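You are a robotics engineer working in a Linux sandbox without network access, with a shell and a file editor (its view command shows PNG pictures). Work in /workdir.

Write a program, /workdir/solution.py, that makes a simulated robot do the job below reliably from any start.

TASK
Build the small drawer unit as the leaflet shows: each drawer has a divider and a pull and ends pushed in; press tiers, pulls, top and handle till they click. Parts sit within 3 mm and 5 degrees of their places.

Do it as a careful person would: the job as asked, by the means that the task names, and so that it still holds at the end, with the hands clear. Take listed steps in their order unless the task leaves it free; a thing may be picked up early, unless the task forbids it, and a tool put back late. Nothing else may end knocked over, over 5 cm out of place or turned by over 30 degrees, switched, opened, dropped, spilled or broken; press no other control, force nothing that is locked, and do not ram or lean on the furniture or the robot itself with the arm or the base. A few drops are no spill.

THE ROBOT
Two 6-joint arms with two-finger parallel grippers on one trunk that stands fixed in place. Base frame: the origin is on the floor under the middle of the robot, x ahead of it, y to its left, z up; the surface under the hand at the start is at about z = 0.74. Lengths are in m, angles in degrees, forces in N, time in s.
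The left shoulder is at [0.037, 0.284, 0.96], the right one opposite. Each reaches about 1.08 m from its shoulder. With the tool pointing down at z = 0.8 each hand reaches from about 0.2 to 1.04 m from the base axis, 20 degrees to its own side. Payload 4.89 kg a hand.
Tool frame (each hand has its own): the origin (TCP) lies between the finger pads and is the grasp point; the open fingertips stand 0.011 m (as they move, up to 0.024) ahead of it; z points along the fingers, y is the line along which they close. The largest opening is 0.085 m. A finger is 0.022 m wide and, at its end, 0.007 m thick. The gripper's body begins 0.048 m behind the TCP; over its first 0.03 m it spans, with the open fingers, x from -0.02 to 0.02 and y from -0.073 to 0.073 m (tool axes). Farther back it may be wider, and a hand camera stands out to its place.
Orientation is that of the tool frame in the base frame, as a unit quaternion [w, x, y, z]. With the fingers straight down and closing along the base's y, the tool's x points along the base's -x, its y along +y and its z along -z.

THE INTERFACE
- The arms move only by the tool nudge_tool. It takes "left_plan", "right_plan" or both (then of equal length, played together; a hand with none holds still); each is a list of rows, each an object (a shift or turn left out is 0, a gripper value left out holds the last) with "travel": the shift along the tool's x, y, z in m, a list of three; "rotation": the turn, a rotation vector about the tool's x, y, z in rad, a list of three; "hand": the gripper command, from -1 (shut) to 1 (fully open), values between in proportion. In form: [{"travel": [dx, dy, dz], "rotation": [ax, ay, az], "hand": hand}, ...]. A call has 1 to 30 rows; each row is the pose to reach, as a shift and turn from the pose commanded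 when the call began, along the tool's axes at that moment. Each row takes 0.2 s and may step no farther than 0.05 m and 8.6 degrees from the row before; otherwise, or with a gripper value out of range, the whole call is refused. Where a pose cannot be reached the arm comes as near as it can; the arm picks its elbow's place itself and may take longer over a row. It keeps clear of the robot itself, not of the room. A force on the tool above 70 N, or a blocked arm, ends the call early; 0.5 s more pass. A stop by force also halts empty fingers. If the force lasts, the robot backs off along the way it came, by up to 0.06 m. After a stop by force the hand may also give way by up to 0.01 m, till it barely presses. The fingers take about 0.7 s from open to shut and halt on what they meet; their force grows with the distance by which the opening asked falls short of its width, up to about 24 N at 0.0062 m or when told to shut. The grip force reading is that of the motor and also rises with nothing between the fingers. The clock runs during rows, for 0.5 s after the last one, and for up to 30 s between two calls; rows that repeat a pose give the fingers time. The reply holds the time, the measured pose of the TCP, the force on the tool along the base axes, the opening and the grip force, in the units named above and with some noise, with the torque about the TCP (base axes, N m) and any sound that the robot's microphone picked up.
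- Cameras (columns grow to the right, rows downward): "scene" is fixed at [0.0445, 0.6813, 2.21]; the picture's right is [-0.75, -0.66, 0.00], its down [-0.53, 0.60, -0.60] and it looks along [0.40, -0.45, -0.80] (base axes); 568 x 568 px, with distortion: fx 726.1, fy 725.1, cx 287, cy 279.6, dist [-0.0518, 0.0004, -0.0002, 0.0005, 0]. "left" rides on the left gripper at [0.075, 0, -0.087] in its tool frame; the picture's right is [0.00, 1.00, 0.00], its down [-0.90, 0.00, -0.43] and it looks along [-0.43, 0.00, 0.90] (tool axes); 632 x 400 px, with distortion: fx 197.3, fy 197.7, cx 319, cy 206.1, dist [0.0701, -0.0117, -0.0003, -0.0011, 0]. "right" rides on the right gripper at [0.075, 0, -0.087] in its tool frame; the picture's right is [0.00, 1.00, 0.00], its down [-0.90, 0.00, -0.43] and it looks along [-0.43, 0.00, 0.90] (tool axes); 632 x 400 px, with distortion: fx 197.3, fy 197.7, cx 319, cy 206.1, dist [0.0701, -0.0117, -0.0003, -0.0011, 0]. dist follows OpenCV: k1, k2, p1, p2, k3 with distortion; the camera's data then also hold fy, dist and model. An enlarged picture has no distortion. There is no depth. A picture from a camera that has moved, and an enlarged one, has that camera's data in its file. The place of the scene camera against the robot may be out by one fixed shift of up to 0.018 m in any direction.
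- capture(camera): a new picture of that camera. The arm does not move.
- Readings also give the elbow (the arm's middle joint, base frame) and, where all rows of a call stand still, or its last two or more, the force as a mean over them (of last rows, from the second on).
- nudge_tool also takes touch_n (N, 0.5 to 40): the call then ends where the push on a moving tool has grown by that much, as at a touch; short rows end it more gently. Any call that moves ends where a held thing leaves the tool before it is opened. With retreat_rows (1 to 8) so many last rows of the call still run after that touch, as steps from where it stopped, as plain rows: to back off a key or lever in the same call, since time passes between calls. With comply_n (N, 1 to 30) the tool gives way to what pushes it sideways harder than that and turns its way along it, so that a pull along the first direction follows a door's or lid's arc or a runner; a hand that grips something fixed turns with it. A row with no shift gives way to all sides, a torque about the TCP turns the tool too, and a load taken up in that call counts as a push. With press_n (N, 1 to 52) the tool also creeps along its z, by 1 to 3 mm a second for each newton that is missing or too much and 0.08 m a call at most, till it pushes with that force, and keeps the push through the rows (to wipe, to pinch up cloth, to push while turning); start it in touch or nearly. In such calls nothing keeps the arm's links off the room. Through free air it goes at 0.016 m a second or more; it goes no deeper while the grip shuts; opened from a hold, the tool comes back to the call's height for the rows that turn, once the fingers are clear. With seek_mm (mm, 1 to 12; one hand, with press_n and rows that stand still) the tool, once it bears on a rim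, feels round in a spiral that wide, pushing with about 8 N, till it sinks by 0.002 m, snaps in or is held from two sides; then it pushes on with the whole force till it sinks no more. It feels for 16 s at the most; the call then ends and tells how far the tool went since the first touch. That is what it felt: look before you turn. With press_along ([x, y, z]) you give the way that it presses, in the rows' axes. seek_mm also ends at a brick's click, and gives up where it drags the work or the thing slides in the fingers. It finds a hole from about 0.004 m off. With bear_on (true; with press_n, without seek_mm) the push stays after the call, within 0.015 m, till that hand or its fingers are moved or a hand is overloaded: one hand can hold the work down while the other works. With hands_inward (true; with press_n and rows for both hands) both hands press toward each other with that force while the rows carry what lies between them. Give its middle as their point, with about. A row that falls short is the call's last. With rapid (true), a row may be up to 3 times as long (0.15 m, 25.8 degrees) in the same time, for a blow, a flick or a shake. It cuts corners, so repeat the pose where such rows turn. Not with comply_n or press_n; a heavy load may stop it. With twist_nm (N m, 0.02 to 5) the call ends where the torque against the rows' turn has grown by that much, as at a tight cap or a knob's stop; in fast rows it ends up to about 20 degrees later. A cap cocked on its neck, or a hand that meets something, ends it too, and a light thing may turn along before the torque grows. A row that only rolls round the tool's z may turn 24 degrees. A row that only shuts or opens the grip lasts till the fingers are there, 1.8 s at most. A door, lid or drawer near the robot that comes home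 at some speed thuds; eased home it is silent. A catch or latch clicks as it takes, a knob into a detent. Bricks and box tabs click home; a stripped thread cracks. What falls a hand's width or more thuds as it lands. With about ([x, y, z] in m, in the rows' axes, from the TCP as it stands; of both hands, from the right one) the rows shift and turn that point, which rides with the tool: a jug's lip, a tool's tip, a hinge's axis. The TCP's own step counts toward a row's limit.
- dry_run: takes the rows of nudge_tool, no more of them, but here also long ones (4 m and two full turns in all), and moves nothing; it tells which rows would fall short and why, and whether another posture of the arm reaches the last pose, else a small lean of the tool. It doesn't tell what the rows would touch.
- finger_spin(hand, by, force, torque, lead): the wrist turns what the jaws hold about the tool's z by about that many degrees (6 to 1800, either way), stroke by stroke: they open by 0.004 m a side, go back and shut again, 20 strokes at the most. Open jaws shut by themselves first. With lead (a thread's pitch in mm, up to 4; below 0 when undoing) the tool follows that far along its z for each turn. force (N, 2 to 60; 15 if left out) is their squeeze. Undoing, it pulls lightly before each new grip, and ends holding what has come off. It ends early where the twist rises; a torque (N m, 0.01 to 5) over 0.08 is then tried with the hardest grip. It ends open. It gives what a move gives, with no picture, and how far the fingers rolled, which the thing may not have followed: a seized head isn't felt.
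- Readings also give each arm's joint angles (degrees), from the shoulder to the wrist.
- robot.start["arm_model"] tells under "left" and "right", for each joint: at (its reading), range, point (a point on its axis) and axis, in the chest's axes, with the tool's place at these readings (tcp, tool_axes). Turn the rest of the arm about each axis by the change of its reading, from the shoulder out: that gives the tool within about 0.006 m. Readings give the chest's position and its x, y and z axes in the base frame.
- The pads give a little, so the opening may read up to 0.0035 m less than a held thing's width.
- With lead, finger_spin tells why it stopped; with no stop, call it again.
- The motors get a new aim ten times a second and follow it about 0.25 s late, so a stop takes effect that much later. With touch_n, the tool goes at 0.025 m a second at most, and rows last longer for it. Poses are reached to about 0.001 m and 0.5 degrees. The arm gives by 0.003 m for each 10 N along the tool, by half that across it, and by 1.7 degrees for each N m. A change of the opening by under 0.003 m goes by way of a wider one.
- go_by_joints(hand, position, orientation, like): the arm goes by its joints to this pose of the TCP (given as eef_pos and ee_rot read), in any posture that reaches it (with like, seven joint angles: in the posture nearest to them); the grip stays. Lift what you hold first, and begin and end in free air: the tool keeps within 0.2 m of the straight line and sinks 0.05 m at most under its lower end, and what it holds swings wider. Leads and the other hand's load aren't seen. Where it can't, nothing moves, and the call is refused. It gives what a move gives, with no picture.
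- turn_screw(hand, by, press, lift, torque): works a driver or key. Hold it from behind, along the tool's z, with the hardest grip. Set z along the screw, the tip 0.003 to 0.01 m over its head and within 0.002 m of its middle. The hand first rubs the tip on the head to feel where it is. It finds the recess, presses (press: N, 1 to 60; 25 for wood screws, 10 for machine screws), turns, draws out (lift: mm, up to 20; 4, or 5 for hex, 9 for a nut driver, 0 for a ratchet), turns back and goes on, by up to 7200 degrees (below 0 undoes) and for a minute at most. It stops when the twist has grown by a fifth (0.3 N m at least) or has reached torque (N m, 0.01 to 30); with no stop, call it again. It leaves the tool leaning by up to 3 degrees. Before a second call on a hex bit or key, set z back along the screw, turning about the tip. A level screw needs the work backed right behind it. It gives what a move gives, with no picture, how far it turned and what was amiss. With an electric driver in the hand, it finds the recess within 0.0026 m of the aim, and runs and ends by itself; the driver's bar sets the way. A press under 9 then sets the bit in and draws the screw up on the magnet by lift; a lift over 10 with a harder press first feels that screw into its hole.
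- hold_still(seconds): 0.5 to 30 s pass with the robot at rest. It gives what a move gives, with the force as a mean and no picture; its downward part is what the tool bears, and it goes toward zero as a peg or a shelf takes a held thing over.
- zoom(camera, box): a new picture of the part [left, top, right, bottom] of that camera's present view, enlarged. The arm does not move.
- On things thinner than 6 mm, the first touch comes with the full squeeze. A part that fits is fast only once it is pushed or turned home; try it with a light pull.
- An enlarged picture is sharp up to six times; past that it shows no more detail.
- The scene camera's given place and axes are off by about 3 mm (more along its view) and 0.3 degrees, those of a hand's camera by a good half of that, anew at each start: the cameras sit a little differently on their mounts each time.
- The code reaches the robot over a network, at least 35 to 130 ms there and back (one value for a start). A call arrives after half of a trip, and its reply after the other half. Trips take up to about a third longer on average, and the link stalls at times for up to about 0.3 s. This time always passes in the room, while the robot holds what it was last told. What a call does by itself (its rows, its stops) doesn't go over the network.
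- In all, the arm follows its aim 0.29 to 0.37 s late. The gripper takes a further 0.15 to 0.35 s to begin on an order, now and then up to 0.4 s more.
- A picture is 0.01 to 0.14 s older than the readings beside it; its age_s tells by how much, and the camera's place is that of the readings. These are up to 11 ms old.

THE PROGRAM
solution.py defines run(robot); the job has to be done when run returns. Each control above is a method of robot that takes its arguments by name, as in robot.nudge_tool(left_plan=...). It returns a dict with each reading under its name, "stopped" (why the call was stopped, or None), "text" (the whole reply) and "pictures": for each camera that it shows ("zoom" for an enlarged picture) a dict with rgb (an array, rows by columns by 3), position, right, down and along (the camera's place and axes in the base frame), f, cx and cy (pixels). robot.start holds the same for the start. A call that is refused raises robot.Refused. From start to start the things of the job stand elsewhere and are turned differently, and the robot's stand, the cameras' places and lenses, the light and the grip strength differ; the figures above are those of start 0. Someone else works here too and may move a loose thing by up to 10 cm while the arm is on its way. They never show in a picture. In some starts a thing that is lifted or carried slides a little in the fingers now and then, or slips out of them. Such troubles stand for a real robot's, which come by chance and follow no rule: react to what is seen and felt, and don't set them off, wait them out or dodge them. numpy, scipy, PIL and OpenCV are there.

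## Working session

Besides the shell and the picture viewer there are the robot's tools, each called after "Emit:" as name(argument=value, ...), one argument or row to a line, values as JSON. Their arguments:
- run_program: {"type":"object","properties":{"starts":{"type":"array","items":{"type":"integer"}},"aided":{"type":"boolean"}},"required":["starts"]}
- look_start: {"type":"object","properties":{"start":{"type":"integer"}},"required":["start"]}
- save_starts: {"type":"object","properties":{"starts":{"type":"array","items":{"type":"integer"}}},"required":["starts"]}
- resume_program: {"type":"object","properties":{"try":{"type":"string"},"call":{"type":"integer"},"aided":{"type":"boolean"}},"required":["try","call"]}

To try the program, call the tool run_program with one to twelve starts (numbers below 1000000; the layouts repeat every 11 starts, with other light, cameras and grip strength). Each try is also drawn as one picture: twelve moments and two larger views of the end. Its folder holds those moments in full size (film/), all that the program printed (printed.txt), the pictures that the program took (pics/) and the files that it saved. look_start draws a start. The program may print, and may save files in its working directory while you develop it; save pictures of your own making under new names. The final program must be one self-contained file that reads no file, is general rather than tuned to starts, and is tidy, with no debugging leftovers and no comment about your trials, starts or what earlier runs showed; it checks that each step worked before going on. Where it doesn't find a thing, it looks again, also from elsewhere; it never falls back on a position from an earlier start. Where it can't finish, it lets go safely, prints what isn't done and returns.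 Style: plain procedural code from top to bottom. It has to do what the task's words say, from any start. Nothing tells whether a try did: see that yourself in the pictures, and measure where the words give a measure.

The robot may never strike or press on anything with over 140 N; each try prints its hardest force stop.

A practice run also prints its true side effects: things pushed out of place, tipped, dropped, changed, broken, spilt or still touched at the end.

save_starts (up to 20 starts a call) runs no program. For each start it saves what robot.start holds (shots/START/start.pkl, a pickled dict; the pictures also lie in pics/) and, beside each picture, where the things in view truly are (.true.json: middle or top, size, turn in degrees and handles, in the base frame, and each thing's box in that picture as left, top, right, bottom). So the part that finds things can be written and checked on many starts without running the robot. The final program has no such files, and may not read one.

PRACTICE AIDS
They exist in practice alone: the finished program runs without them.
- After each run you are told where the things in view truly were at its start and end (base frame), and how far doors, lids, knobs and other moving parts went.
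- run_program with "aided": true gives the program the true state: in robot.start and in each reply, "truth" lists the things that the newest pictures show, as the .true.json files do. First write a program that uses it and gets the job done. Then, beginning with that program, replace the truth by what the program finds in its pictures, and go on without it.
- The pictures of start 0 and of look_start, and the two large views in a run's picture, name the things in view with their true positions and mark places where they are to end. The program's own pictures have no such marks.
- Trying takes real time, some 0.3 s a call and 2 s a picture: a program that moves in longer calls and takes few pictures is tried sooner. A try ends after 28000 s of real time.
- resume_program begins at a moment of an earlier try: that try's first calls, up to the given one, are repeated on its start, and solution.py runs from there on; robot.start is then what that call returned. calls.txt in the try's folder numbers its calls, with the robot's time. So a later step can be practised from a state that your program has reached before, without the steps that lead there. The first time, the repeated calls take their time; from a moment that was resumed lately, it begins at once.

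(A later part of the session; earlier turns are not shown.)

View /workdir/runs/030_start49/film.png

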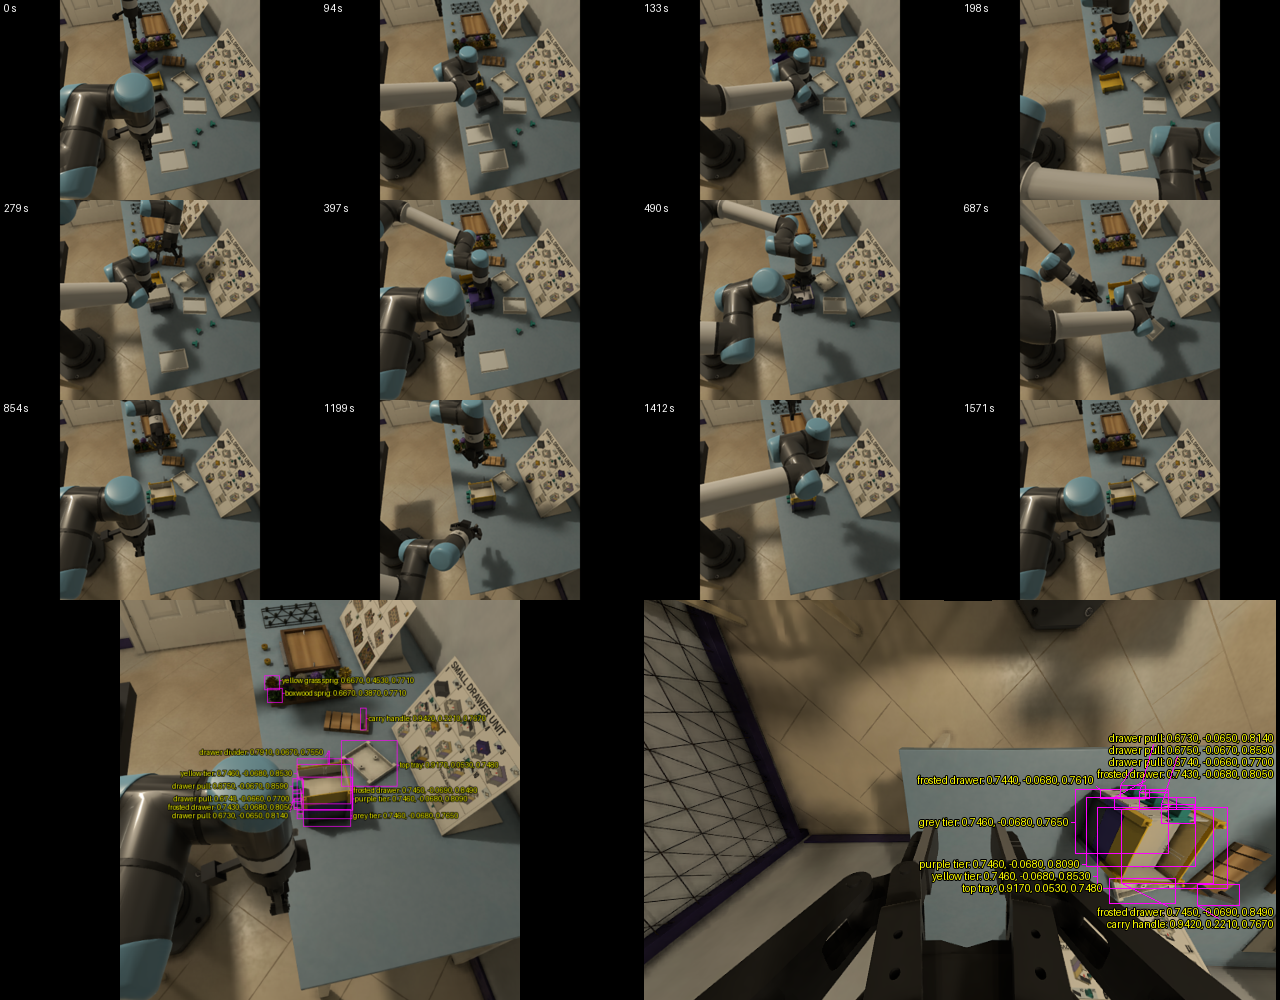

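```bash
cd /workdir && sed -n 545,700p runs/030_start49/log.txt | cut -c1-220
```

```text
== state 324 divider real 1236
>> advance divider
>> pick_up ('divider 1', 'left', 'tilt', 0, 'w', 2.9, [0.0, 0.0, 38.0], 0.2)
#325 t767.1 l[18] [839.7, 254.8, 831.8] F[0.1, -0.4, 0.0] o14.1   
  fit98 rack ['l'] e0.84 c0.99 [184] [-0.7, -0.5, -0.1, 0.0, 0.0, 0.11]
  fit99 divider 1 ['l'] e0.86 c0.92 [158] [-0.1, 0.1, 0.0, 0.0, 0.0, -0.14]
#327 t770.4 l[11] [840.3, 254.6, 784.7] F[-0.5, 0.2, -0.1] o14.1 {'touch_n': 5}  
#328 t772.0 l[1] [840.3, 254.5, 784.7] F[0.0, 0.2, 0.0] o2.7   
#329 t774.5 l[9] [840.9, 255.2, 844.0] F[-0.1, 0.2, -0.3] o2.7   
#330 t778.7 r[15] [598.3, -400.7, 1059.0] F[0.1, 0.2, 0.0] o34.8   
#331 t782.1 l[14] [756.2, -63.8, 930.9] F[-0.1, 0.0, -0.1] o0.0  STOP:stopped in row 14 (left hand): the held thing left the tool; the commanded pose is now the measured one heard: thud
PRINT Trouble: the left hand was stopped on its way: stopped in row 14 (left hand): the held thing left the tool; the commanded pose is now the measured one
  File "solution.py", line 1960, in join
    ~~~~~~^^^^^^^^^^^^^^^^^^
    travel(hand, shifted(base["pose"] @ entry @ gate, 0.022 * UP) @ inverse(part["grip"]))
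  File "solution.py", line 1016, in travel

== state 331 recover real 1259
>> take_stock None
#332 t783.3 l[1] [756.2, -63.5, 931.0] F[0.0, -0.2, -0.1] o0.0   
#333 t784.7 r[3] [599.7, -400.4, 1059.2] F[-0.8, 0.0, 0.1] o34.8   
#334 t788.6 l[15] [597.6, 399.0, 1061.8] F[0.6, -0.1, 0.1] o0.0   
>> survey 
#335 t791.4 l[10] [773.8, 357.7, 1019.6] F[-0.2, 0.1, 0.0] o0.0 r[10] [772.9, -159.4, 1019.5] F[0.2, 0.6, 0.2] o34.8   
#338 t793.7 l[6] [895.0, 361.5, 1019.9] F[0.7, -0.1, 0.4] o0.0 r[6] [894.3, -160.6, 1019.3] F[0.8, 0.1, 0.2] o34.8   
#341 t796.6 l[9] [895.2, 98.6, 1020.0] F[-0.2, -0.4, 0.0] o0.0 r[9] [895.1, -421.4, 1021.1] F[-0.2, -0.6, 0.0] o34.8   
#344 t798.9 l[6] [775.7, 99.9, 1021.1] F[-0.9, 0.1, -0.5] o0.0 r[6] [777.2, -418.1, 1018.6] F[-0.8, -0.1, -0.0] o34.8   
  best grey tier 1 q0.38
  best top tray 1 q0.69
  best rack 1 q0.83
  best handle 1 q0.61
<< survey [('grey tier', [747.0, -69.0, 740.0, -92]), ('top tray', [917.0, 53.0, 740.0, 27]), ('rack', [840.0, 254.0, 740.0, -109]), ('divider 1', None), ('handle', [942.0, 220.0, 747.0, -109])]
== state 346 hunt divider 1 real 1288
>> hunt divider 1
<< likely_spots [[740.0, -130.0, 827.0], [785.0, -15.0, 827.0], [695.0, -75.0, 827.0], [720.0, -15.0, 827.0]]
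#347 t808.8 r[9] [624.4, -196.5, 977.0] F[0.3, -0.4, -0.2] o34.8   
#349 t814.4 r[15] [807.5, -246.8, 978.7] F[0.3, 0.5, 0.0] o34.8   
#351 t821.8 r[23] [753.0, -148.5, 1018.0] F[0.2, 0.0, -0.3] o34.8   
#352 t824.2 r[8] [740.3, -124.3, 1028.2] F[0.0, -0.3, 0.2] o34.8   
#354 t829.3 r[15] [599.5, -399.8, 1060.8] F[0.3, 0.3, 0.2] o34.8   
#355 t832.2 l[11] [561.0, -130.7, 920.0] F[-0.2, -0.1, -0.9] o0.0   
== state 356 recognise divider 1 real 1328
>> recognise ([740.0, -130.0, 827.0], [([755.0, -68.0, 805.0], -92.0, 0), ([756.0, -69.0, 761.0], -92.0, 0)])
<< likely_spots [[790.0, -25.0, 848.0], [695.0, -80.0, 820.0], [705.0, -10.0, 827.0], [1090.0, 445.0, 813.0]]
  fit100 divider 1 ['r', 'r', 'r', 'l'] e0.67 c0.24 [108, 22, 113] [0.0, -0.0, 0.0, 0.0, -0.0, 0.0]
<< fit_freely ([0.67, 0.24, 141.75], [681.8, -67.6, 848.3], [-0.01, -0.02, -1.0], 'gap', -1.6, True)
<< recognise None
#357 t848.7 l[8] [668.3, 53.2, 975.1] F[0.4, 0.4, -0.3] o0.0   
#359 t853.5 l[12] [785.7, 162.7, 920.8] F[0.4, 0.0, -0.3] o0.0   
#361 t859.0 l[13] [790.5, -10.8, 1028.1] F[0.1, -0.5, 0.4] o0.0   
#363 t864.5 r[16] [784.2, -192.3, 921.5] F[0.6, -0.9, -0.4] o34.8   
== state 364 recognise divider 1 real 1378
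>> recognise ([785.0, -15.0, 827.0], [([755.0, -68.0, 805.0], -92.0, 0), ([756.0, -69.0, 761.0], -92.0, 0)])
<< likely_spots [[770.0, -120.0, 841.0], [695.0, -85.0, 876.0], [790.0, -20.0, 834.0], [1090.0, 445.0, 813.0]]
  fit101 divider 1 ['l', 'l', 'l', 'r'] e0.38 c0.27 [181, 70, 21] [-0.0, 0.0, -0.0, -0.0, -0.0, -0.0]
<< fit_freely ([0.38, 0.27, 88.95], [785.8, -10.6, 803.5], [-1.0, 0.0, 0.0], 'gap', 0.8, True)
<< recognise None
#365 t884.0 r[8] [626.9, -190.3, 976.9] F[0.5, 0.3, -0.5] o34.8   
#367 t888.4 l[12] [694.5, 59.9, 976.6] F[0.6, -0.3, -0.8] o0.0   
#369 t893.6 r[12] [517.8, -74.4, 922.2] F[0.1, 1.4, 0.2] o34.8   
#371 t900.2 r[20] [725.3, -126.8, 1019.4] F[0.3, 0.4, 0.6] o34.8   
== state 372 recognise divider 1 real 1430
>> recognise ([695.0, -75.0, 827.0], [([755.0, -68.0, 805.0], -92.0, 0), ([756.0, -69.0, 761.0], -92.0, 0)])
<< likely_spots [[770.0, -15.0, 827.0], [780.0, -120.0, 841.0], [695.0, -75.0, 820.0], [700.0, -10.0, 834.0]]
  fit102 divider 1 ['r', 'l', 'r', 'r'] e0.73 c0.34 [57, 70, 138] [-0.0, 0.0, -0.0, 0.0, -0.01, -0.0]
<< fit_freely ([0.74, 0.34, 159.34], [695.5, -61.1, 830.5], [0.01, 1.0, 0.01], 'gap', -1.9, True)
<< recognise None
#373 t915.7 l[4] [719.3, 118.6, 976.3] F[-0.4, -0.1, -0.3] o0.0   
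#375 t920.2 l[12] [566.0, 74.1, 921.4] F[-0.5, 0.6, 0.0] o0.0   
#377 t924.8 r[11] [779.4, -14.0, 1019.4] F[0.5, 0.3, -0.2] o34.8   
#379 t929.2 l[13] [566.7, -103.5, 923.4] F[-0.5, 0.7, 0.4] o0.0   
== state 380 recognise divider 1 real 1472
>> recognise ([720.0, -15.0, 827.0], [([755.0, -68.0, 805.0], -92.0, 0), ([756.0, -69.0, 761.0], -92.0, 0)])
<< likely_spots [[785.0, -120.0, 841.0], [695.0, -90.0, 883.0], [790.0, -25.0, 841.0], [1090.0, 445.0, 813.0]]
  fit103 divider 1 ['l', 'l', 'r', 'l'] e0.84 c0.88 [151, 70] [-0.0, -0.0, -0.0, -0.0, 0.0, -0.0]
<< fit_freely ([0.83, 0.88, 141.26], [764.6, -26.1, 852.0], [-0.0, 0.02, 1.0], 'gap', -0.7, True)
<< fit_freely  likeness 0.17
<< recognise None
<< hunt None
== state 380 divider real 1483
>> advance divider
PRINT Trouble: no divider is to be seen
Traceback (most recent call last):
  File "solution.py", line 2244, in g
  File "solution.py", line 2076, in advance

== state 380 recover real 1483
>> take_stock None
#381 t946.5 r[22] [615.1, -368.6, 1055.1] F[-0.8, -0.5, -0.9] o34.8   
#382 t948.1 r[4] [600.2, -400.9, 1059.8] F[-1.2, -0.3, -0.4] o34.8   
#383 t952.3 l[16] [600.4, 400.4, 1059.8] F[0.1, 0.7, 0.1] o0.0   
>> survey 
#384 t955.0 l[10] [774.8, 358.6, 1018.7] F[0.1, -0.0, -0.1] o0.0 r[10] [775.0, -159.8, 1020.1] F[0.0, 0.3, 0.1] o34.8   
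#387 t957.4 l[6] [894.8, 360.4, 1021.9] F[0.5, -0.2, 0.2] o0.0 r[6] [895.6, -160.2, 1020.6] F[0.8, 0.2, 0.0] o34.8   
#390 t960.3 l[9] [894.8, 100.5, 1016.9] F[-0.1, -0.5, 0.2] o0.0 r[9] [892.8, -418.9, 1019.0] F[0.2, -0.4, -0.2] o34.8   
#393 t962.4 l[5] [775.0, 99.9, 1017.8] F[-1.2, -0.2, -0.5] o0.0 r[5] [776.7, -420.8, 1018.5] F[-1.2, -0.3, -0.3] o34.8   
  best grey tier 1 q0.38
  best top tray 1 q0.70
  best rack 1 q0.83
  best handle 1 q0.60
<< survey [('grey tier', [747.0, -68.0, 740.0, -92]), ('top tray', [917.0, 53.0, 740.0, 27]), ('rack', [945.0, 219.0, 740.0, 71]), ('divider 1', None), ('handle', [942.0, 220.0, 747.0, -109])]
== state 395 hunt divider 1 real 1520
>> hunt divider 1
<< likely_spots [[740.0, -130.0, 820.0], [785.0, -15.0, 820.0], [695.0, -75.0, 827.0], [720.0, -15.0, 827.0]]
#396 t970.9 r[9] [623.4, -197.7, 970.8] F[-1.0, -0.1, -0.3] o34.8   
#398 t976.0 r[15] [807.4, -245.2, 970.1] F[0.3, 0.3, 0.3] o34.8   
#400 t982.7 r[23] [753.3, -149.1, 1009.8] F[0.2, -0.2, 0.6] o34.8   
#401 t985.1 r[8] [740.0, -123.1, 1021.5] F[0.2, -0.2, 0.4] o34.8   
#403 t992.1 r[23] [650.6, -284.1, 915.3] F[0.0, 1.2, -0.1] o34.8   
== state 404 recognise divider 1 real 1553
>> recognise ([740.0, -130.0, 820.0], [([755.0, -68.0, 805.0], -92.0, 0), ([756.0, -69.0, 761.0], -92.0, 0)])
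<< likely_spots [[695.0, -80.0, 827.0], [745.0, -125.0, 743.0], [795.0, -15.0, 820.0], [1085.0, 445.0, 813.0]]
  fit104 divider 1 ['r', 'r', 'r', 'r'] e0.41 c0.23 [94, 7, 77] [0.0, 0.0, -0.0, 0.0, -0.0, 0.0]
<< fit_freely ([0.41, 0.23, 58.16], [679.7, -64.6, 794.9], [-1.0, 0.02, 0.03], 'gap', -2.0, True)
<< recognise None
#405 t1012.2 l[11] [717.4, 101.8, 971.7] F[0.3, -0.5, 0.5] o0.0   
#407 t1016.8 l[11] [726.3, -14.3, 1013.2] F[0.9, 0.3, -0.3] o0.0   
#409 t1022.3 l[16] [782.7, 162.5, 916.0] F[-0.5, 0.1, -0.1] o0.0   
#411 t1027.0 l[13] [631.6, 73.1, 914.4] F[0.6, -0.2, 1.0] o0.0   
== state 412 recognise divider 1 real 1604
>> recognise ([785.0, -15.0, 820.0], [([755.0, -68.0, 805.0], -92.0, 0), ([756.0, -69.0, 761.0], -92.0, 0)])
<< likely_spots [[770.0, -115.0, 841.0], [705.0, -115.0, 834.0], [795.0, 60.0, 757.0], [1085.0, 445.0, 813.0]]
  fit105 divider 1 ['l', 'l', 'l', 'l'] e0.61 c0.38 [86, 170, 97, 86] [0.0, -0.0, 0.0, -0.0, -0.0, 0.0]
<< fit_freely ([0.61, 0.38, 243.67], [799.2, -27.3, 794.2], [1.0, -0.0, 0.0], 'gap', -1.4, True)
<< fit_freely  likeness 0.21
<< recognise None
#413 t1042.8 r[5] [627.6, -191.3, 975.7] F[0.2, -0.1, 0.1] o34.8   
#415 t1047.5 l[8] [627.9, 41.3, 976.2] F[0.3, 0.4, -0.5] o0.0   
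#417 t1052.5 r[12] [516.9, -74.6, 922.4] F[0.5, -0.4, 0.4] o34.8   
#419 t1057.6 l[11] [723.8, -24.4, 1020.1] F[1.0, -0.9, 0.1] o0.0   
== state 420 recognise divider 1 real 1650
>> recognise ([695.0, -75.0, 827.0], [([755.0, -68.0, 805.0], -92.0, 0), ([756.0, -69.0, 761.0], -92.0, 0)])
<< likely_spots [[780.0, -110.0, 848.0], [695.0, -80.0, 827.0], [785.0, -10.0, 820.0], [1085.0, 445.0, 813.0]]
  fit106 divider 1 ['r', 'l', 'r', 'l'] e0.42 c0.22 [146, 139, 88] [0.0, 0.0, -0.0, 0.01, 0.0, 0.01]
<< fit_freely ([0.42, 0.22, 127.81], [677.2, -69.9, 810.9], [-0.03, -0.02, -1.0], 'gap', -1.7, True)
<< recognise None
#421 t1078.4 l[8] [719.9, 119.5, 978.2] F[-0.1, 0.5, -0.4] o0.0   
#423 t1082.0 r[8] [565.4, 72.9, 921.2] F[-0.2, 0.3, 1.0] o34.8   
#425 t1086.3 l[11] [770.3, 15.1, 1020.0] F[-0.4, -0.2, -0.3] o0.0   
#427 t1091.5 r[17] [631.4, -169.2, 921.9] F[0.5, -0.2, 0.6] o34.8   
== state 428 recognise divider 1 real 1701
>> recognise ([720.0, -15.0, 827.0], [([755.0, -68.0, 805.0], -92.0, 0), ([756.0, -69.0, 761.0], -92.0, 0)])
<< likely_spots [[785.0, -115.0, 841.0], [720.0, -125.0, 827.0], [1075.0, 445.0, 813.0], [795.0, -15.0, 827.0]]
  fit107 divider 1 ['l', 'r', 'l', 'r'] e0.58 c0.10 [181, 48, 15, 4] [-0.0, -0.0, 0.0, 0.0, 0.0, 0.0]
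<< fit_freely ([0.58, 0.1, 130.27], [802.1, -20.0, 829.4], [0.98, -0.0, -0.19], 'gap', -2.5, True)
<< recognise None
<< hunt None
== state 428 divider real 1713
>> advance divider
PRINT Trouble: no divider is to be seen
Traceback (most recent call last):
  File "solution.py", line 2244, in g
  File "solution.py", line 2076, in advance
```

```bash
cd /workdir && cat dev/p2_see.py
```

```text
# ---------------------------------------------------------------- pictures

# Logarithms of red over green and of blue over green, less those of the table.
TINTS = {"table": (0.0, 0.0), "plain": (0.13, -0.1), "purple": (0.3, 0.5), "yellow": (0.34, -1.15),
         "teal": (-0.7, -0.14), "wood": (0.45, -0.6), "leaf": (-0.25, -0.9)}


def snap(hand, box):
    """An enlarged picture, with the state of the robot when it was taken."""
    reply = world["robot"].zoom(camera=hand, box=[int(round(side)) for side in box])
    listen(reply)
    return dict(reply["pictures"]["zoom"], hand=hand, tools={each: tool_at(each) for each in HANDS})


def camera_of(picture):
    return picture["tools"][picture["hand"]] @ pose(CAMERA_AT, CAMERA_AXES) @ screw(world["mount"][picture["hand"]])


def pixels(picture, points):
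    seen = carry(inverse(camera_of(picture)), points)
    return seen[..., :2] / np.maximum(seen[..., 2:], MM) * picture["f"] + (picture["cx"], picture["cy"])


def in_frame(picture, spots):
    return ((spots > 2) & (spots < np.array(picture["rgb"].shape[1::-1]) - 3)).all(-1)


def sample(image, spots):
    spots = np.clip(spots, -9, 9999).astype(np.float32)
    return cv2.remap(image, spots[..., 0], spots[..., 1], cv2.INTER_LINEAR, borderMode=cv2.BORDER_REPLICATE)


def shades(picture):
    if "shades" not in picture:
        picture["shades"] = np.log(cv2.GaussianBlur(picture["rgb"].astype(np.float32), (0, 0), 0.7) + 12)
    return picture["shades"]


def tints(picture):
    """Two colour ratios and the brightness of each pixel."""
    red, green, blue = cv2.split(np.log(cv2.GaussianBlur(picture["rgb"].astype(np.float32), (0, 0), 1.3) + 4))
    return np.dstack([red - green, blue - green, (red + green + blue) / 3])


def learn_table_tint(pictures):
    ground = table_grid(0.01, 0)[8:45, 15:95]
    for hand in HANDS:
        values = np.vstack([sample(tints(picture), pixels(picture, ground))[in_frame(picture, pixels(picture, ground))]
                            for picture in pictures if picture["hand"] == hand])
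        counts, reds, blues = np.histogram2d(values[:, 0], values[:, 1], np.arange(-0.5, 0.5, 0.01))
        red, blue = np.unravel_index(ndimage.gaussian_filter(counts, 2).argmax(), counts.shape)
        commonest = np.hypot(values[:, 0] - reds[red], values[:, 1] - blues[blue]) < 0.04
        world["tint"][hand] = np.median(values[commonest], 0)


def colour_mask(picture, colour):
    if "masks" not in picture:
        values = tints(picture) - world["tint"][picture["hand"]].astype(np.float32)
        nearest = np.argmin([np.hypot(values[..., 0] - a, values[..., 1] - b) for a, b in TINTS.values()], axis=0)
        masks = {name: nearest == index for index, name in enumerate(TINTS)}
        black = masks["table"] & (values[..., 2] < -1.15)
        masks["table"] &= ~black
        light = values[..., 2] - cv2.blur(values[..., 2] * masks["table"], (99, 99)) / (
            cv2.blur(masks["table"].astype(np.float32), (99, 99)) + 0.02)
        masks["grey"] = black | masks["plain"] & (light < 0.15)
        masks["white"] = masks["plain"] & (light > -0.4)
        masks["teal"] |= (values[..., 0] < -0.16) & (np.abs(values[..., 1] + 0.13) < 0.08)
        masks["yellow"] |= masks["wood"]
        masks["wood"] |= masks["grey"]
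        picture["masks"] = masks
    return picture["masks"][colour].astype(np.float32)


def table_grid(step, height):
    x, y = np.meshgrid(np.arange(AREA[0], AREA[1], step), np.arange(AREA[2], AREA[3], step), indexing="ij")
    return np.dstack([x, y, np.full_like(x, world["table"] + height)])


# ------------------------------------------------------------ fitting edges

def behind(points, eye, frame, boxes, grow):
    """Which points the boxes hide from the eye."""
    local = carry(inverse(frame), points).astype(np.float32)
    ray = carry(inverse(frame), eye).astype(np.float32) - local
    ray = 1 / np.where(np.abs(ray) < 1e-9, 1e-9, ray)
    first, last = np.zeros((len(boxes), len(points)), np.float32), np.ones((len(boxes), len(points)), np.float32)
    for axis in range(3):
        low = (boxes[:, 2 * axis, None] - grow - local[:, axis]) * ray[:, axis]
        high = (boxes[:, 2 * axis + 1, None] + grow - local[:, axis]) * ray[:, axis]
        first, last = np.maximum(first, np.minimum(low, high)), np.minimum(last, np.maximum(low, high))
    return (first < last).any(0)


def covers_in(picture, parts):
    """All that may hide the parts in a picture: its frame, its boxes, how much to grow them, and its colour."""
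    return ([(picture["tools"][holder_of(other)] @ other["grip"] if holder_of(other) else other["pose"],
              other["shape"]["boxes"], -0.06 * MM, other["colour"]) for other in others_than(*parts)]
            + [(picture["tools"][hand], gripper_boxes(opening_of(hand))[:-1], 0.7 * MM, "hand") for hand in HANDS])


def in_view(points, picture, parts, move):
    """Which points of the parts, moved so, a picture should show."""
    eye = camera_of(picture)[:3, 3]
    clear = in_frame(picture, pixels(picture, points))
    own = [(move @ part["pose"], part["shape"]["boxes"], -0.06 * MM, part["colour"]) for part in parts]
    for frame, boxes, grow, _ in own + covers_in(picture, parts):
        if not clear.any():
            break
        ray = eye - points[clear]
        share = np.clip(((frame[:3, 3] - points[clear]) * ray).sum(1) / (ray * ray).sum(1), 0, 1)
        if np.linalg.norm(points[clear] + share[:, None] * ray - frame[:3, 3], axis=1).min() < 0.16:
            clear[clear] = ~behind(points[clear], eye, frame, boxes, grow)
    return clear


def edge_samples(parts, move, picture, stride):
    """Edge points that a picture should show, their pixels, and the direction across the edge there."""
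    eye = camera_of(picture)[:3, 3]
    points = np.vstack([carry(move @ part["pose"], part["shape"]["points"][::stride]) for part in parts])
    along = np.vstack([part["shape"]["along"][::stride] @ (move @ part["pose"])[:3, :3].T for part in parts])
    aside = np.cross(along, points - eye)
    width = np.linalg.norm(aside, axis=1) + 1e-9
    points += aside * (np.concatenate([part["shape"]["radius"][::stride] for part in parts]) / width)[:, None]
    keep = (width > 0.3 * np.linalg.norm(points - eye, axis=1)) & in_view(points, picture, parts, move)
    points, spots = points[keep], pixels(picture, points[keep])
    tangent = pixels(picture, points + MM * along[keep]) - spots
    return points, spots, tangent[:, ::-1] * (1, -1) / (np.linalg.norm(tangent, axis=1, keepdims=True) + 1e-9)


def edge_peaks(picture, spots, across, reach):
    """The strength, 0 to 1, and the exact place of the edges met on a line through each spot."""
    steps = np.arange(-reach - 2, reach + 3)
    line = spots[:, None] + steps[None, :, None] * across[:, None]
    values = sum(sample(shades(picture), line + side * (across[:, None, ::-1] * (1, -1))) for side in (-1.5, 0, 1.5))
    slope = np.linalg.norm(values[:, 2:] - values[:, :-2], axis=2) / 3
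    before, here, after = slope[:, :-2], slope[:, 1:-1], slope[:, 2:]
    strength = ((here > before) & (here >= after)) * here ** 3 / (here ** 3 + 0.075 ** 3)
    return strength, steps[2:-2] + np.clip(0.5 * (before - after) / (before - 2 * here + after - 1e-9), -0.5, 0.5)


def search_weights(slopes, strength, weights, spread):
    """Draws samples, ever closer together, for the move that lays most edge points on edges."""
    reach = strength.shape[1] // 2
    mean, root = np.zeros(len(weights)), spread * np.eye(len(weights))
    for _ in range(6):
        blur = max(0.8, 0.22 * np.sqrt(((slopes @ root) ** 2).sum(1).mean()))
        smooth = np.minimum(ndimage.gaussian_filter1d(strength, blur, axis=1) * 2.5 * blur, 1)
        smooth[:, [0, -1]] = smooth.mean(1, keepdims=True)
        tries = mean + world["rng"].standard_normal((300, len(weights))) @ root.T
        columns = np.clip(tries @ slopes.T + reach + 0.5, 0, 2 * reach).astype(int)
        score = smooth[np.arange(len(slopes)), columns].mean(1) - 0.003 * ((weights + tries) ** 2).sum(1)
        best = tries[np.argsort(-score)[:24]]
        mean = best[:12].mean(0)
        root = np.linalg.cholesky(np.atleast_2d(np.cov(best.T)) + 0.08 * root @ root.T)
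    return weights + mean


def settle_weights(slopes, strength, places, weights):
    """Least squares on the nearest edges. Returns the weights, and each point's edge and agreement."""
    step, rows = np.zeros(len(weights)), np.arange(len(slopes))
    for width in (2.0, 1.5, 1.2, 1.0, 0.8, 0.8):
        pull = strength * np.exp(-0.5 * ((places - (slopes @ step)[:, None]) / width) ** 2)
        nearest = pull.argmax(1)
        trust = 0.25 * pull[rows, nearest, None] * slopes
        step = np.linalg.solve(trust.T @ slopes + np.eye(len(weights)), trust.T @ places[rows, nearest] - weights)
    return weights + step, places[rows, nearest], pull[rows, nearest]


def colour_share(parts, move, pictures):
    found = []
    for picture in pictures:
        for part in parts:
            points = carry(move @ part["pose"], part["shape"]["skin"])
            points = points[in_view(points, picture, parts, move)]
            if len(points):
                mask = cv2.dilate(colour_mask(picture, part["colour"]), np.ones((3, 3), np.uint8))
                found += list(sample(mask, pixels(picture, points)[None])[0])
    return float(np.mean(found)) if found else 0.0


def fit(parts, pictures, frame, spread, rough=False):
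    """Moves the parts as one, by about spread (mm and degrees along frame's axes), onto their edges.

    Each picture may slide a little as well, since no camera's place is known exactly.
    Returns the move, the share of edge points that were met, by how many these
    outweigh the rest, the share of the right colour, and the pairs of points
    and pixels for each picture.
    """
    modes = np.diag(np.r_[np.array(spread[:3]) * MM, np.radians(spread[3:])])[:, np.flatnonzero(spread)]
    weights, slides = np.zeros(modes.shape[1]), np.zeros((len(pictures), 2))
    plays = [picture["f"] * (0.25 * MM / apart(camera_of(picture), frame)[0] + 0.0012) for picture in pictures]

    def move_by(values):
        return frame @ screw(modes @ values) @ inverse(frame)

    for search, stride in ((1.0, 5), (0, 3)) if rough else ((1.0, 3), (0.2, 2), (0, 1), (0, 1)):
        move = move_by(weights)
        nudges = [move_by(weights + 0.01 * unit) @ inverse(move) for unit in np.eye(len(weights))]
        seen, slopes = [], []
        for index, picture in enumerate(pictures):
            points, spots, across = edge_samples(parts, move, picture, stride)
            if len(points) > 3:
                seen.append((picture, points, spots + plays[index] * slides[index], across))
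                moved = [((pixels(picture, carry(nudge, points)) - spots) * across).sum(1) for nudge in nudges]
                slid = np.kron(np.eye(len(pictures))[index], plays[index] * across)
                slopes.append(np.c_[100 * np.array(moved).T, slid])
        if sum(len(each[1]) for each in seen) * stride < 40:
            return {"move": np.eye(4), "edges": 0.0, "gain": 0.0, "colour": 0.0, "quality": 0.0, "pairs": []}
        slopes = np.vstack(slopes)
        reach = int(min(90, 5 + 2.6 * search * np.sqrt((slopes ** 2).sum(1).mean())))
        peaks = [edge_peaks(picture, spots, across, reach) for picture, _, spots, across in seen]
        strength, places = (np.vstack(each) for each in zip(*peaks))
        if search:
            weights = search_weights(slopes[:, :len(weights)], strength, weights, search)
        else:
            values, found, agreement = settle_weights(slopes, strength, places, np.r_[weights, slides.ravel()])
            weights, slides = values[:len(weights)], values[len(weights):].reshape(-1, 2)
    ends = np.cumsum([len(each[1]) for each in seen])[:-1]
    pairs = [(picture, carry(inverse(move), points)[met], (spots + offsets[:, None] * across)[met], across[met])
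             for (picture, points, spots, across), offsets, met
             in zip(seen, np.split(found, ends), np.split(agreement > 0.35, ends))]
    move = move_by(weights)
    edges, colour = float(agreement.mean()), colour_share(parts, move, pictures)
    return {"move": move, "edges": edges, "gain": (edges - 0.25) * stride * len(agreement), "colour": colour,
            "quality": edges * colour ** 2, "pairs": pairs}


def fit_at(part, place, pictures, spread, rough=False):
    """A fit of one part from a given place, along and about the base frame's axes."""
    return fit([dict(part, pose=place)], pictures, pose(carry(place, part["shape"]["middle"])), spread, rough)


def fit_standing(parts, pictures, shift, swing, rough=False):
    """A fit of parts that can only have slid and turned on what they stand on. The cameras may misjudge the height."""
    frame = upright(*centre_of(parts[0]), yaw_of(parts[0]["pose"]))
    result = fit(parts, pictures, frame, (*np.broadcast_to(shift, 2), 0 if rough else 0.4, 0, 0, swing), rough)
    result["move"][2, 3] = 0
    return result


def is_sound(result, least=0.42):
    return result["edges"] > least and result["colour"] > 0.35


def standing_out(drawer):
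    """How far a drawer is from being pushed in."""
    return SEATS["drawer"][1] - carry(inverse(drawer["base"]["pose"]), drawer["pose"][:3, 3])[1]


def follow(part, pictures):
    """Follows a standing part, and first its base, to where the pictures show it. Returns whether they do."""
    while part["fast"]:
        part = part["base"]
    base, running = part["base"], part["kind"] == "drawer" and part["placed"]
    if base is not None:
        follow(base, pictures)
    tries = [(part["pose"], 1.5, 1.2), (part["pose"], 7, 6)]
    if running:
        tries = [(base["pose"] @ pose(SEATS["drawer"]) @ pose((0, -out, 0)), (0.4, shift), 0.2)
                 for out, shift in [(standing_out(part), 1.5)] + [(out, 8) for out in np.arange(0.004, 0.06, 0.012)]]
    result = {"edges": -1.0}
    for place, shift, swing in tries:
        if result["edges"] < 0.52:
            other = fit_standing(with_riders(part, place, True), pictures, shift, swing)
            possible = not running or standing_out(dict(part, pose=other["move"] @ place)) > -0.005
            if possible and other["edges"] > result["edges"] + 0.04:
                result = dict(other, place=other["move"] @ place)
    if not is_sound(result, 0.3 if running else 0.42):
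        return False
    put(part, result["place"])
    if base is not None:
        part["seat"] = inverse(base["pose"]) @ part["pose"]
    return True


# ------------------------------------------------------------ finding parts

def colour_map(pictures, colour, height, step):
    """How surely each place on a level above the table shows a colour."""
    ground = table_grid(step, height)
    total, count = 0, 0
    for picture in pictures:
        spots = pixels(picture, ground)
        inside = in_frame(picture, spots)
        total, count = total + inside * sample(colour_mask(picture, colour), spots), count + inside
    return (total / np.maximum(count, 1)).astype(np.float32) ** 2


def map_value(field, points, *levels):
    """What a map of the table, one cell each MAP_STEP, holds under the points."""
    cells = np.round((points[..., :2] - (AREA[0], AREA[2])) / MAP_STEP).astype(int)
    cells = np.clip(cells, 0, np.array(field.shape[:2]) - 1)
    return field[(cells[..., 0], cells[..., 1], *levels)]


def table_margin(points):
    return map_value(world["margin"], points)


def outline_table(pictures):
    """Maps how far each place lies inside the table's edges."""
    bare = (colour_map(pictures, "table", 0, MAP_STEP) > 0.2).astype(np.uint8)
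    top = np.zeros_like(bare)
    cv2.fillConvexPoly(top, cv2.convexHull(cv2.findNonZero(cv2.morphologyEx(bare, cv2.MORPH_OPEN, np.ones((5, 5))))), 1)
    world["margin"] = MAP_STEP * (ndimage.distance_transform_edt(top) - ndimage.distance_transform_edt(1 - top))


def map_obstacles(pictures):
    """Maps the room left around all that is neither table nor part, level by level."""
    masks = []
    for picture in pictures:
        mask = colour_mask(picture, "table")
        for part in others_than(*world["held"].values()):
            corners = carry(part["pose"], widened(part["shape"], 0.004))
            cv2.fillConvexPoly(mask, cv2.convexHull(np.round(pixels(picture, corners)).astype(np.int32)), 1.0)
        mask = cv2.morphologyEx(cv2.medianBlur(mask, 5), cv2.MORPH_OPEN, np.ones((9, 9)))
        masks.append(cv2.erode(mask, np.ones((3, 3))))
    filled, levels = world["margin"] > 0.012, []
    for height in np.arange(0, MAP_HEIGHT, MAP_STEP):
        ground = table_grid(MAP_STEP, height)
        for picture, mask in zip(pictures, masks):
            spots = pixels(picture, ground)
            filled = filled & ~(in_frame(picture, spots) & (sample(mask, spots) > 0.5))
        filled = ndimage.binary_opening(filled, np.ones((2, 2)))
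        levels.append(filled)
    world["room"] = MAP_STEP * ndimage.distance_transform_edt(~np.dstack(levels)).astype(np.float32)


def proposals(part, pictures, level, near, count):
    """Upright poses on a level, within a circle, at which the part's widest section covers its colour best."""
    step = 0.002 if part["kind"] in ("pull", "divider", "handle") else 0.004
    rest = pose(level * UP - part["shape"]["middle"] * (1, 1, 0))
    ticks = np.arange(-0.1, 0.1001, step) if step > 0.003 else np.arange(-0.056, 0.0561, step)
    plane = np.stack(np.meshgrid(ticks, ticks, [0.0], indexing="ij"), -1).reshape(-1, 3)
    heights = carry(rest, part["shape"]["boxes"].reshape(-1, 3, 2).mean(2))[:, 2]
    sections = [box_distance(carry(inverse(rest), plane + z * UP), part["shape"]["boxes"]) < step / 2 for z in heights]
    widest = int(np.argmax(np.sum(sections, axis=1)))
    section = sections[widest].reshape(len(ticks), -1).astype(np.float32)
    ring = cv2.dilate(section, np.ones((7, 7), np.uint8)) - cv2.dilate(section, np.ones((3, 3), np.uint8))
    kernel = section / section.sum() - 0.5 * ring / ring.sum()
    colours = colour_map(pictures, part["colour"], heights[widest] - world["table"], step)
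    ground = table_grid(step, 0)
    allowed = np.linalg.norm(ground[..., :2] - near[0][:2], axis=2) < near[1]
    colours *= table_margin(ground) > -0.01
    allowed &= table_margin(ground) > 0
    for other in others_than(part):
        if other["kind"] != "rack" and not holder_of(other):
            corners = (carry(other["pose"], other["shape"]["corners"])[:, 1::-1] - ground[0, 0, 1::-1]) / step
            cv2.fillConvexPoly(colours, cv2.convexHull(np.round(corners).astype(np.int32)), 0.0)
    yaws = np.arange(0, 180 if part["kind"] in SYMMETRIC else 360, 10)
    pivot = (len(ticks) // 2,) * 2
    kernels = [cv2.warpAffine(kernel, cv2.getRotationMatrix2D(pivot, float(yaw), 1), kernel.shape) for yaw in yaws]
    scores = np.array([allowed * cv2.filter2D(colours, -1, each, borderType=cv2.BORDER_CONSTANT) for each in kernels])
    found = []
    while len(found) < count and scores.max() > 0.3:
        k, i, j = np.unravel_index(scores.argmax(), scores.shape)
        found.append(upright(*ground[i, j, :2], 0, yaws[k]) @ rest)
        scores[np.arange(k - 3, k + 4) % len(yaws), max(0, i - 8):i + 9, max(0, j - 8):j + 9] = 0
    return found


def best_pose(part, pictures, poses):
    """Of the given poses, each fitted, the one that suits the pictures best, and its quality."""
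    def fitted(place, shift, swing, rough):
        result = fit_standing(with_riders(part, place), pictures, shift, swing, rough)
        return result["move"] @ place, result["quality"]

    if not poses:
        return None, 0.0
    swing = 15 if part["kind"] == "pull" else 6
    ranked = sorted((fitted(place, 5, swing, True) for place in poses), key=lambda each: -each[1])
    best = max((fitted(place, 2, 3, False) for place, _ in ranked[:3]), key=lambda each: each[1])
    if part["kind"] not in TWO_FACED or part["placed"]:
        return best
    centre = carry(best[0], part["shape"]["middle"])
    return max((fitted(spun(best[0], centre, UP, yaw), 1.5, 1.5, False) for yaw in (0, 180)), key=lambda each: each[1])


def look(hand, parts, border=0.012):
    """An enlarged picture of the parts, where they are thought to be."""
    lens, tool = world["lens"][hand], tool_at(hand)
    corners = np.vstack([carry(part["pose"], widened(part["shape"], border)) for part in parts])
    seen = carry(inverse(tool @ pose(CAMERA_AT, CAMERA_AXES)), corners)
    spots = seen[:, :2] / np.maximum(seen[:, 2:], 0.02) * lens["f"] + (lens["cx"], lens["cy"])
    whole = np.array(lens["rgb"].shape[1::-1])
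    low, high = np.clip(spots.min(0), 0, whole), np.clip(spots.max(0), 0, whole)
    size = whole * np.clip(((high - low) / whole).max(), 0.2, 1)
    corner = np.clip((low + high - size) / 2, 0, whole - size)
    return snap(hand, np.r_[corner, corner + size])


def calibrate(pictures, shift):
    """Finds how the cameras really sit on the hands, and the table's height, from parts seen from many sides."""
    parts = [part for part in world["parts"] if part["kind"] in HOLLOW and part["pose"] is not None]
    units = np.r_[[2 * MM] * 3, [np.radians(0.2)] * 3]

    def moves(values):
        world["mount"] = {hand: units * values[6 * k:6 * k + 6] for k, hand in enumerate(HANDS)}
        return [pose(centre_of(part) + MM * np.r_[x, y, values[12]], turn(UP, yaw)) @ pose(-centre_of(part))
                for part, (x, y, yaw) in zip(parts, values[13:].reshape(-1, 3))]

    def misfit(values, pairs):
        tried = moves(values)
        return np.concatenate([values[:12], 0.1 * values[12:]] + [
            ((pixels(picture, carry(tried[index], points[::3])) - spots[::3]) * across[::3]).sum(1)
            for index, (picture, points, spots, across) in pairs])

    pairs = []
    for index, part in enumerate(parts):
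        for picture in pictures:
            result = fit_standing([part], [picture], shift, shift / 3)
            if result["edges"] > 0.4 and len(result["pairs"][0][1]) > 150:
                pairs.append((index, result["pairs"][0]))
    guess = np.r_[world["mount"]["left"] / units, world["mount"]["right"] / units, np.zeros(1 + 3 * len(parts))]
    values = least_squares(misfit, guess, loss="soft_l1", f_scale=0.4, max_nfev=12, args=(pairs,)).x
    for part, move in zip(parts, moves(values)):
        part["pose"] = move @ part["pose"]
    for part in others_than(*parts):
        part["pose"] = shifted(part["pose"], values[12] * MM * UP)
    world["table"] += values[12] * MM
```

```bash
cd /workdir && cat dev/dbg.py && cat dev/slip.py && cat tmp/rc.py && cat tmp/t12.py && ls runs/*/pics -d 2>/dev/null | head; ls -la runs/030_start49/state_346.pkl runs/030_start49/meta.pkl; df -h /workdir; nproc
```

```text
# ---- development harness
import pickle,time,traceback,re,base64,zlib
_log=open('log.txt','w'); _n=[RESUME_CALL]; _t0=time.time()
def log(*a):
    _log.write(' '.join(str(x) for x in a)+'\n'); _log.flush()
def r1(v,k=1,n=1): return np.round(np.asarray(v,float)*k,n).tolist()
def show(T): return r1(T[:3,3],1000)+r1(np.degrees(unscrew(T)[3:]),1,2)
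class Spy:
    def __init__(s,robot): s.r=robot; s.start=robot.start; s.Refused=robot.Refused
    def __getattr__(s,name):
        f=getattr(s.r,name)
        def call(**k):
            if time.time()-_t0>CAP[0]: raise TimeoutError('cap')
            rep=f(**k); _n[0]+=1
            if 'truth' in rep: _truth[:]=[rep['truth']]
            if name!='zoom':
                hands=[h for h in HANDS if h+'_plan' in k]; t=rep['text']
                snd=' '.join(l for l in t.split('\n') if 'sound' in l.lower() or 'heard' in l.lower())
                log('#%d t%.1f'%(_n[0],rep['clock']),*['%s[%d] %s F%s o%.1f'%(h[0],len(k[h+'_plan']),r1(rep[h+'_eef_pos'],1000),r1(rep.get(h+'_mean force',rep[h+'_force'])),1000*rep[h+'_opening']) for h in hands],
                    {a:b for a,b in k.items() if 'plan' not in a and a!='press_along'} or '',('STOP:'+rep['stopped'][:110]) if rep['stopped'] else '',snd)
            return rep
        return call
_truth=[]; CAP=[3300]
def save_state(tag):
    w={k:v for k,v in world.items() if k not in('robot','reply')}
    w['last_reply']={k:v for k,v in world['reply'].items() if k not in('pictures','truth')}
    w['lens']={h:dict(v,rgb=np.zeros(v['rgb'].shape,np.uint8)) for h,v in w['lens'].items()}
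    open('state_%03d.pkl'%_n[0],'wb').write(zlib.compress(pickle.dumps(w))); log('== state',_n[0],tag,'real %.0f'%(time.time()-_t0))
def load_state(robot):
    world.update(pickle.loads(zlib.decompress(base64.b64decode(RESUME_STATE)))); world.update(robot=robot,reply=robot.start)
    for p in world['parts']: p['shape']=SHAPES[p['kind']]
_fit=fit; _quiet=[0]; _k=[0]
def fit(parts,pictures,frame,spread,rough=False):
    r=_fit(parts,pictures,frame,spread,rough)
    if not _quiet[0]:
        _k[0]+=1; d=inverse(frame)@r['move']@frame
        log('  fit%d'%_k[0],'+'.join(p['name'] for p in parts),[p['hand'][0] for p in pictures],'e%.2f c%.2f'%(r['edges'],r['colour']),[len(p[1]) for p in r['pairs']],show(d))
        ims=[]
        for pic in pictures[:3]:
            im=(255*(pic['rgb']/255.)**.7).astype(np.uint8)[...,::-1].copy()
            P,uv,n=edge_samples(parts,r['move'],pic,2)
            if len(P)>1:
                st,pl=edge_peaks(pic,uv,n,3)
                for p,o in zip(uv,(st*np.exp(-.5*(pl/.8)**2)).max(1)): cv2.circle(im,tuple(np.round(p*4).astype(int)),2,(0,255,0) if o>.35 else (0,0,255),-1,cv2.LINE_AA,2)
            ims.append(cv2.resize(im,(632,400)))
        cv2.imwrite('fit%03d.jpg'%_k[0],np.hstack(ims),[1,85])
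    return r
def _hush(f):
    def g(*a,**k):
        _quiet[0]+=1
        try: return f(*a,**k)
        finally: _quiet[0]-=1
    return g
best_pose=_hush(best_pose); calibrate=_hush(calibrate)

_snap=snap; _meta=[]
def snap(hand,box):
    p=_snap(hand,box); _meta.append(dict({k:v for k,v in p.items() if k!='rgb'},call=_n[0],truth=_truth[0] if _truth else None,parts=[(q['name'],q['pose']) for q in world['parts']])); pickle.dump(_meta,open('meta.pkl','wb')); return p
_print=print
def print(*a):
    log('PRINT',*a)
    if a and a[0]=='Trouble:': log(''.join(traceback.format_exc().splitlines(True)[-9:-1:2]))
    _print(*[str(x)[:90] for x in a])
def _wrap(name,pre,post=None):
    f=globals()[name]
    def g(*a,**k):
        if pre: log('>>',name,pre(*a,**k))
        r=f(*a,**k)
        if post: log('<<',name,post(r,*a,**k))
        return r
    globals()[name]=g
def _adv(w,b):
    save_state(w); return w
_wrap('advance',_adv)
_wrap('pick_up',lambda p,pl:(p['name'],pl['hand'],'tilt',round(float(lean_of(p['pose']@pl['grasp']['tool']))),'w',round(pl['grasp']['width']*1000,1),r1(pl['grasp']['tool'][:3,3],1000,0),round(float(pl.get('cost',0)),1)))
_wrap('set_down',lambda p,pl:(p['name'],show(pl['place'])))
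_wrap('hand_over',lambda p,pl:(p['name'],pl['hand'],show(pl['place']),show(pl['grasp']['tool']),show(pl['second']['tool'])))
_wrap('lay_down',lambda h:h)
def _hunt0(p,pics):
    save_state('hunt '+p['name']); return p['name']
_wrap('hunt',_hunt0,lambda r,p,pics:None if p['pose'] is None else (r1(centre_of(p),1000),'up',r1(p['pose'][2,:3],1,2),'yaw',round(yaw_of(p['pose'])),'TRUE',true_near(p,centre_of(p),.08)))
def true_near(p,c,r):
    return [(r1(t['centre'],1000,0),t.get('yaw'),t.get('tilt')) for t in (_truth[0] if _truth else []) if 'centre' in t and p['kind'] in t['name'].split()[-1] and np.linalg.norm(np.array(t['centre'])-c)<r]
_wrap('recognise',lambda p,s,pics,f:(save_state('recognise '+p['name']),r1(s,1000,0),true_near(p,s,.1))[1:],lambda r,p,s,pics,f:None if p['pose'] is None else (r1(centre_of(p),1000),'up',r1(p['pose'][2,:3],1,2),p['base'] and p['base']['name']))
_wrap('drag',lambda p,s:(p['name'],r1(s,1000)),lambda r,p,s:r)
_wrap('tug',lambda p,s:(p['name'],r1(s,1000)),lambda r,p,s:r)
_lk=likeness
def likeness(p,v,a,m):
    r=_lk(p,v,a,m)
    if len(a)==1: log('<< fit_freely  likeness %.2f'%r[0])
    return r
_wrap('likely_spots',None,lambda r,p,v:r1(r,1000,0))
fit_freely=_hush(fit_freely)
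_wrap('fit_freely',None,lambda r,p,pics,poses:([round(r[1][k],2) for k in('edges','colour','gain')],r1(carry(r[0],p['shape']['middle']),1000),r1(r[0][2,:3],1,2),'gap',r1(gap_to_all(carry(r[0],p['shape']['skin']),p).min(),1000),fit([dict(p,pose=r[0])],pics,r[0],[.1]*6)['edges']>0))
_wrap('press',lambda p:p['name'])
_wrap('push_in',lambda p:(p['name'],show(p['seat'])))
_wrap('inspect',None,lambda r,p,b,s,h:(p['name'],show(inverse(s)@p['seat']) if r[0]<9 else [99]*6))
_wrap('refit_in_hand',None,lambda r,h,pics:show(world['held'][h]['grip']@world['held'][h]['grasp']['tool']))
_wrap('drawers_out',None,lambda r,l:[show(p['seat']) for p in world['parts'] if p['kind']=='drawer'])
_wrap('survey',lambda:'',lambda r:[(p['name'],None if p['pose'] is None else r1(p['pose'][:3,3],1000,0)+[round(yaw_of(p['pose']))]) for p in mounted_on(None)])
_wrap('take_stock',lambda:save_state('recover'))
_wrap('guide',None,lambda r,h,places,*a,**k:show(inverse(places[-1])@world['held'][h]['pose']) if world['held'][h] else '')
_best=best_pose
def best_pose(part,pictures,poses):
    r=_best(part,pictures,poses); log('  best',part['name'],len(poses),'q%.2f'%r[1]); return r
CHANCE=dict(tier=.12,drawer=.2,pull=.4,divider=.65,tray=.5,handle=.7); CAP[0]=4000
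_seen=set(); _r=[None]
class Slippy(Spy):
    def nudge_tool(s,**k):
        f=Spy.__getattr__(s,'nudge_tool'); keys=list(k)
        if len(keys)==1 and len(k[keys[0]])>=6 and _travel[0]:
            h=keys[0][:-5]; p=world['held'][h]
            if p is not None and p['name'] not in _seen:
                _seen.add(p['name'])
                if _r[0].random()<CHANCE[p['kind']]:
                    rows=[dict(r) for r in k[keys[0]]]; u=_r[0].random(); n=0 if u<.3 else len(rows)-3 if u<.5 else int(_r[0].integers(0,len(rows)-2)); rows=rows[:n+5]
                    rows[n]['hand']=min(1,2*(opening_of(h)+.007)/FULL_OPENING-1); log('PRINT DROP',p['name'],n)
                    f(**{keys[0]:rows}); f(**{keys[0]:[{'hand':min(1,2*(p['grasp']['width']+.012)/FULL_OPENING-1)}]})
                    return dict(f(**{keys[0]:[{'hand':-1}]}),stopped='the held thing left the tool')
        return f(**k)
_travel=[0]; _tr=travel
def travel(*a,**k):
    _travel[0]=1
    try: return _tr(*a,**k)
    finally: _travel[0]=0
_skip=[]; _std=still_to_do
def still_to_do(): return [s for s in _std() if (s[0],s[1] and s[1]['name']) not in _skip]
_adv1=advance; _cnt=collections.Counter()
class Skip(Exception): pass
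def advance(w,b):
    key=(w,b and b['name']); _cnt[key]+=1
    if w in('pull','divider') and (_cnt[key]>8 or world['setbacks']>3) and not any(world['held'].values()):
        bad=[p for p in world['parts'] if p['kind']==w and not p['placed'] and (p['astray'] or p['pose'] is None)]
        log('PRINT SKIP',key,[p['name'] for p in bad]); _skip.append(key); world['parts'][:]=[p for p in world['parts'] if not any(p is q for q in bad[:1])]; return
    return _adv1(w,b)
_run=run
def run(robot):
    _r[0]=np.random.default_rng(int(robot.start['pictures']['left']['rgb'].sum())+1)
    robot=Slippy(robot)
    try:
        _run(robot)
    except Exception: log(traceback.format_exc()); _print('CRASH')
    log('== end real %.0f'%(time.time()-_t0))
# replays 'recognise' states
import sys,re,time; sys.path.insert(0,'tmp')
from v1 import *
def recs(d):
    L=open(d+'/log.txt').read().split('\n'); out=[]
    for i,l in enumerate(L):
        m=re.match(r'== state (\d+) recognise (.*) real',l)
        if m:
            x=next(x for x in L[i:] if x.startswith('>> recognise')); f=next((x for x in L[i:] if x.startswith('<< fit_freely')),'')
            a=eval(x[13:]); out.append((int(m[1]),m[2],np.array(a[0])/1000,a[1],f[14:]))
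    return out
_M={}
def setup(d,c,name):
    state(g,d+'/state_%03d.pkl'%c); part=named(name)
    if d not in _M: _M[d]=load_run(d)
    M=_M[d]; upto=[m for m in M if m['call']<=c]
    far=[m for m in upto if abs(m['f']/M[0]['f']-1)<.06][-8:]
    part['pose']=None
    return part,[pic(m) for m in far],[pic(m) for m in upto[-4:]]
def get(a):
    d,c=a.split(':'); d='runs/'+d; c,name,spot,true,was=next(h for h in recs(d) if h[0]==int(c))
    return setup(d,c,name)+(spot,true,was)
def evim(v): return np.uint8(127+127*np.clip(v['rgb'],-1,1))
def crop(p,im,c,k,w=200,h=160):
    u,v=(k*pixels(p,c)).astype(int); im=cv2.copyMakeBorder(im,400,400,400,400,0); u=np.clip(u,0,im.shape[1]-800)+400; v=np.clip(v,0,im.shape[0]-800)+400; return im[v-h:v+h,u-w:u+w]
import sys; sys.path.insert(0,'tmp')
from rc import *
a=sys.argv[1]
part,far,close,spot,true,was=get(a)
fv=[evidence(p,part) for p in far]; print(np.round(np.array(likely_spots(part,fv))*1000))
cv=[evidence(p,part) for p in close]; print(np.round(np.array(likely_spots(part,fv+cv))*1000))
mont([cv2.cvtColor(cv2.resize(evim(v),(474,300)),cv2.COLOR_GRAY2BGR) for v in fv+cv],4)
t=time.time(); recognise(part,spot,close,fv); print(true,None if part['pose'] is None else (np.round(centre_of(part)*1000),np.round(part['pose'][2,:3],2),yaw_of(part['pose']),part['base'] and part['base']['name']),time.time()-t)
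-rw-r--r-- 1 agent agent  782147 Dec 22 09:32 runs/030_start49/meta.pkl
-rw-r--r-- 1 agent agent 1204893 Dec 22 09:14 runs/030_start49/state_346.pkl
Filesystem      Size  Used Avail Use% Mounted on
/dev/vda        252G  4.3G   77G   6% /
2
```

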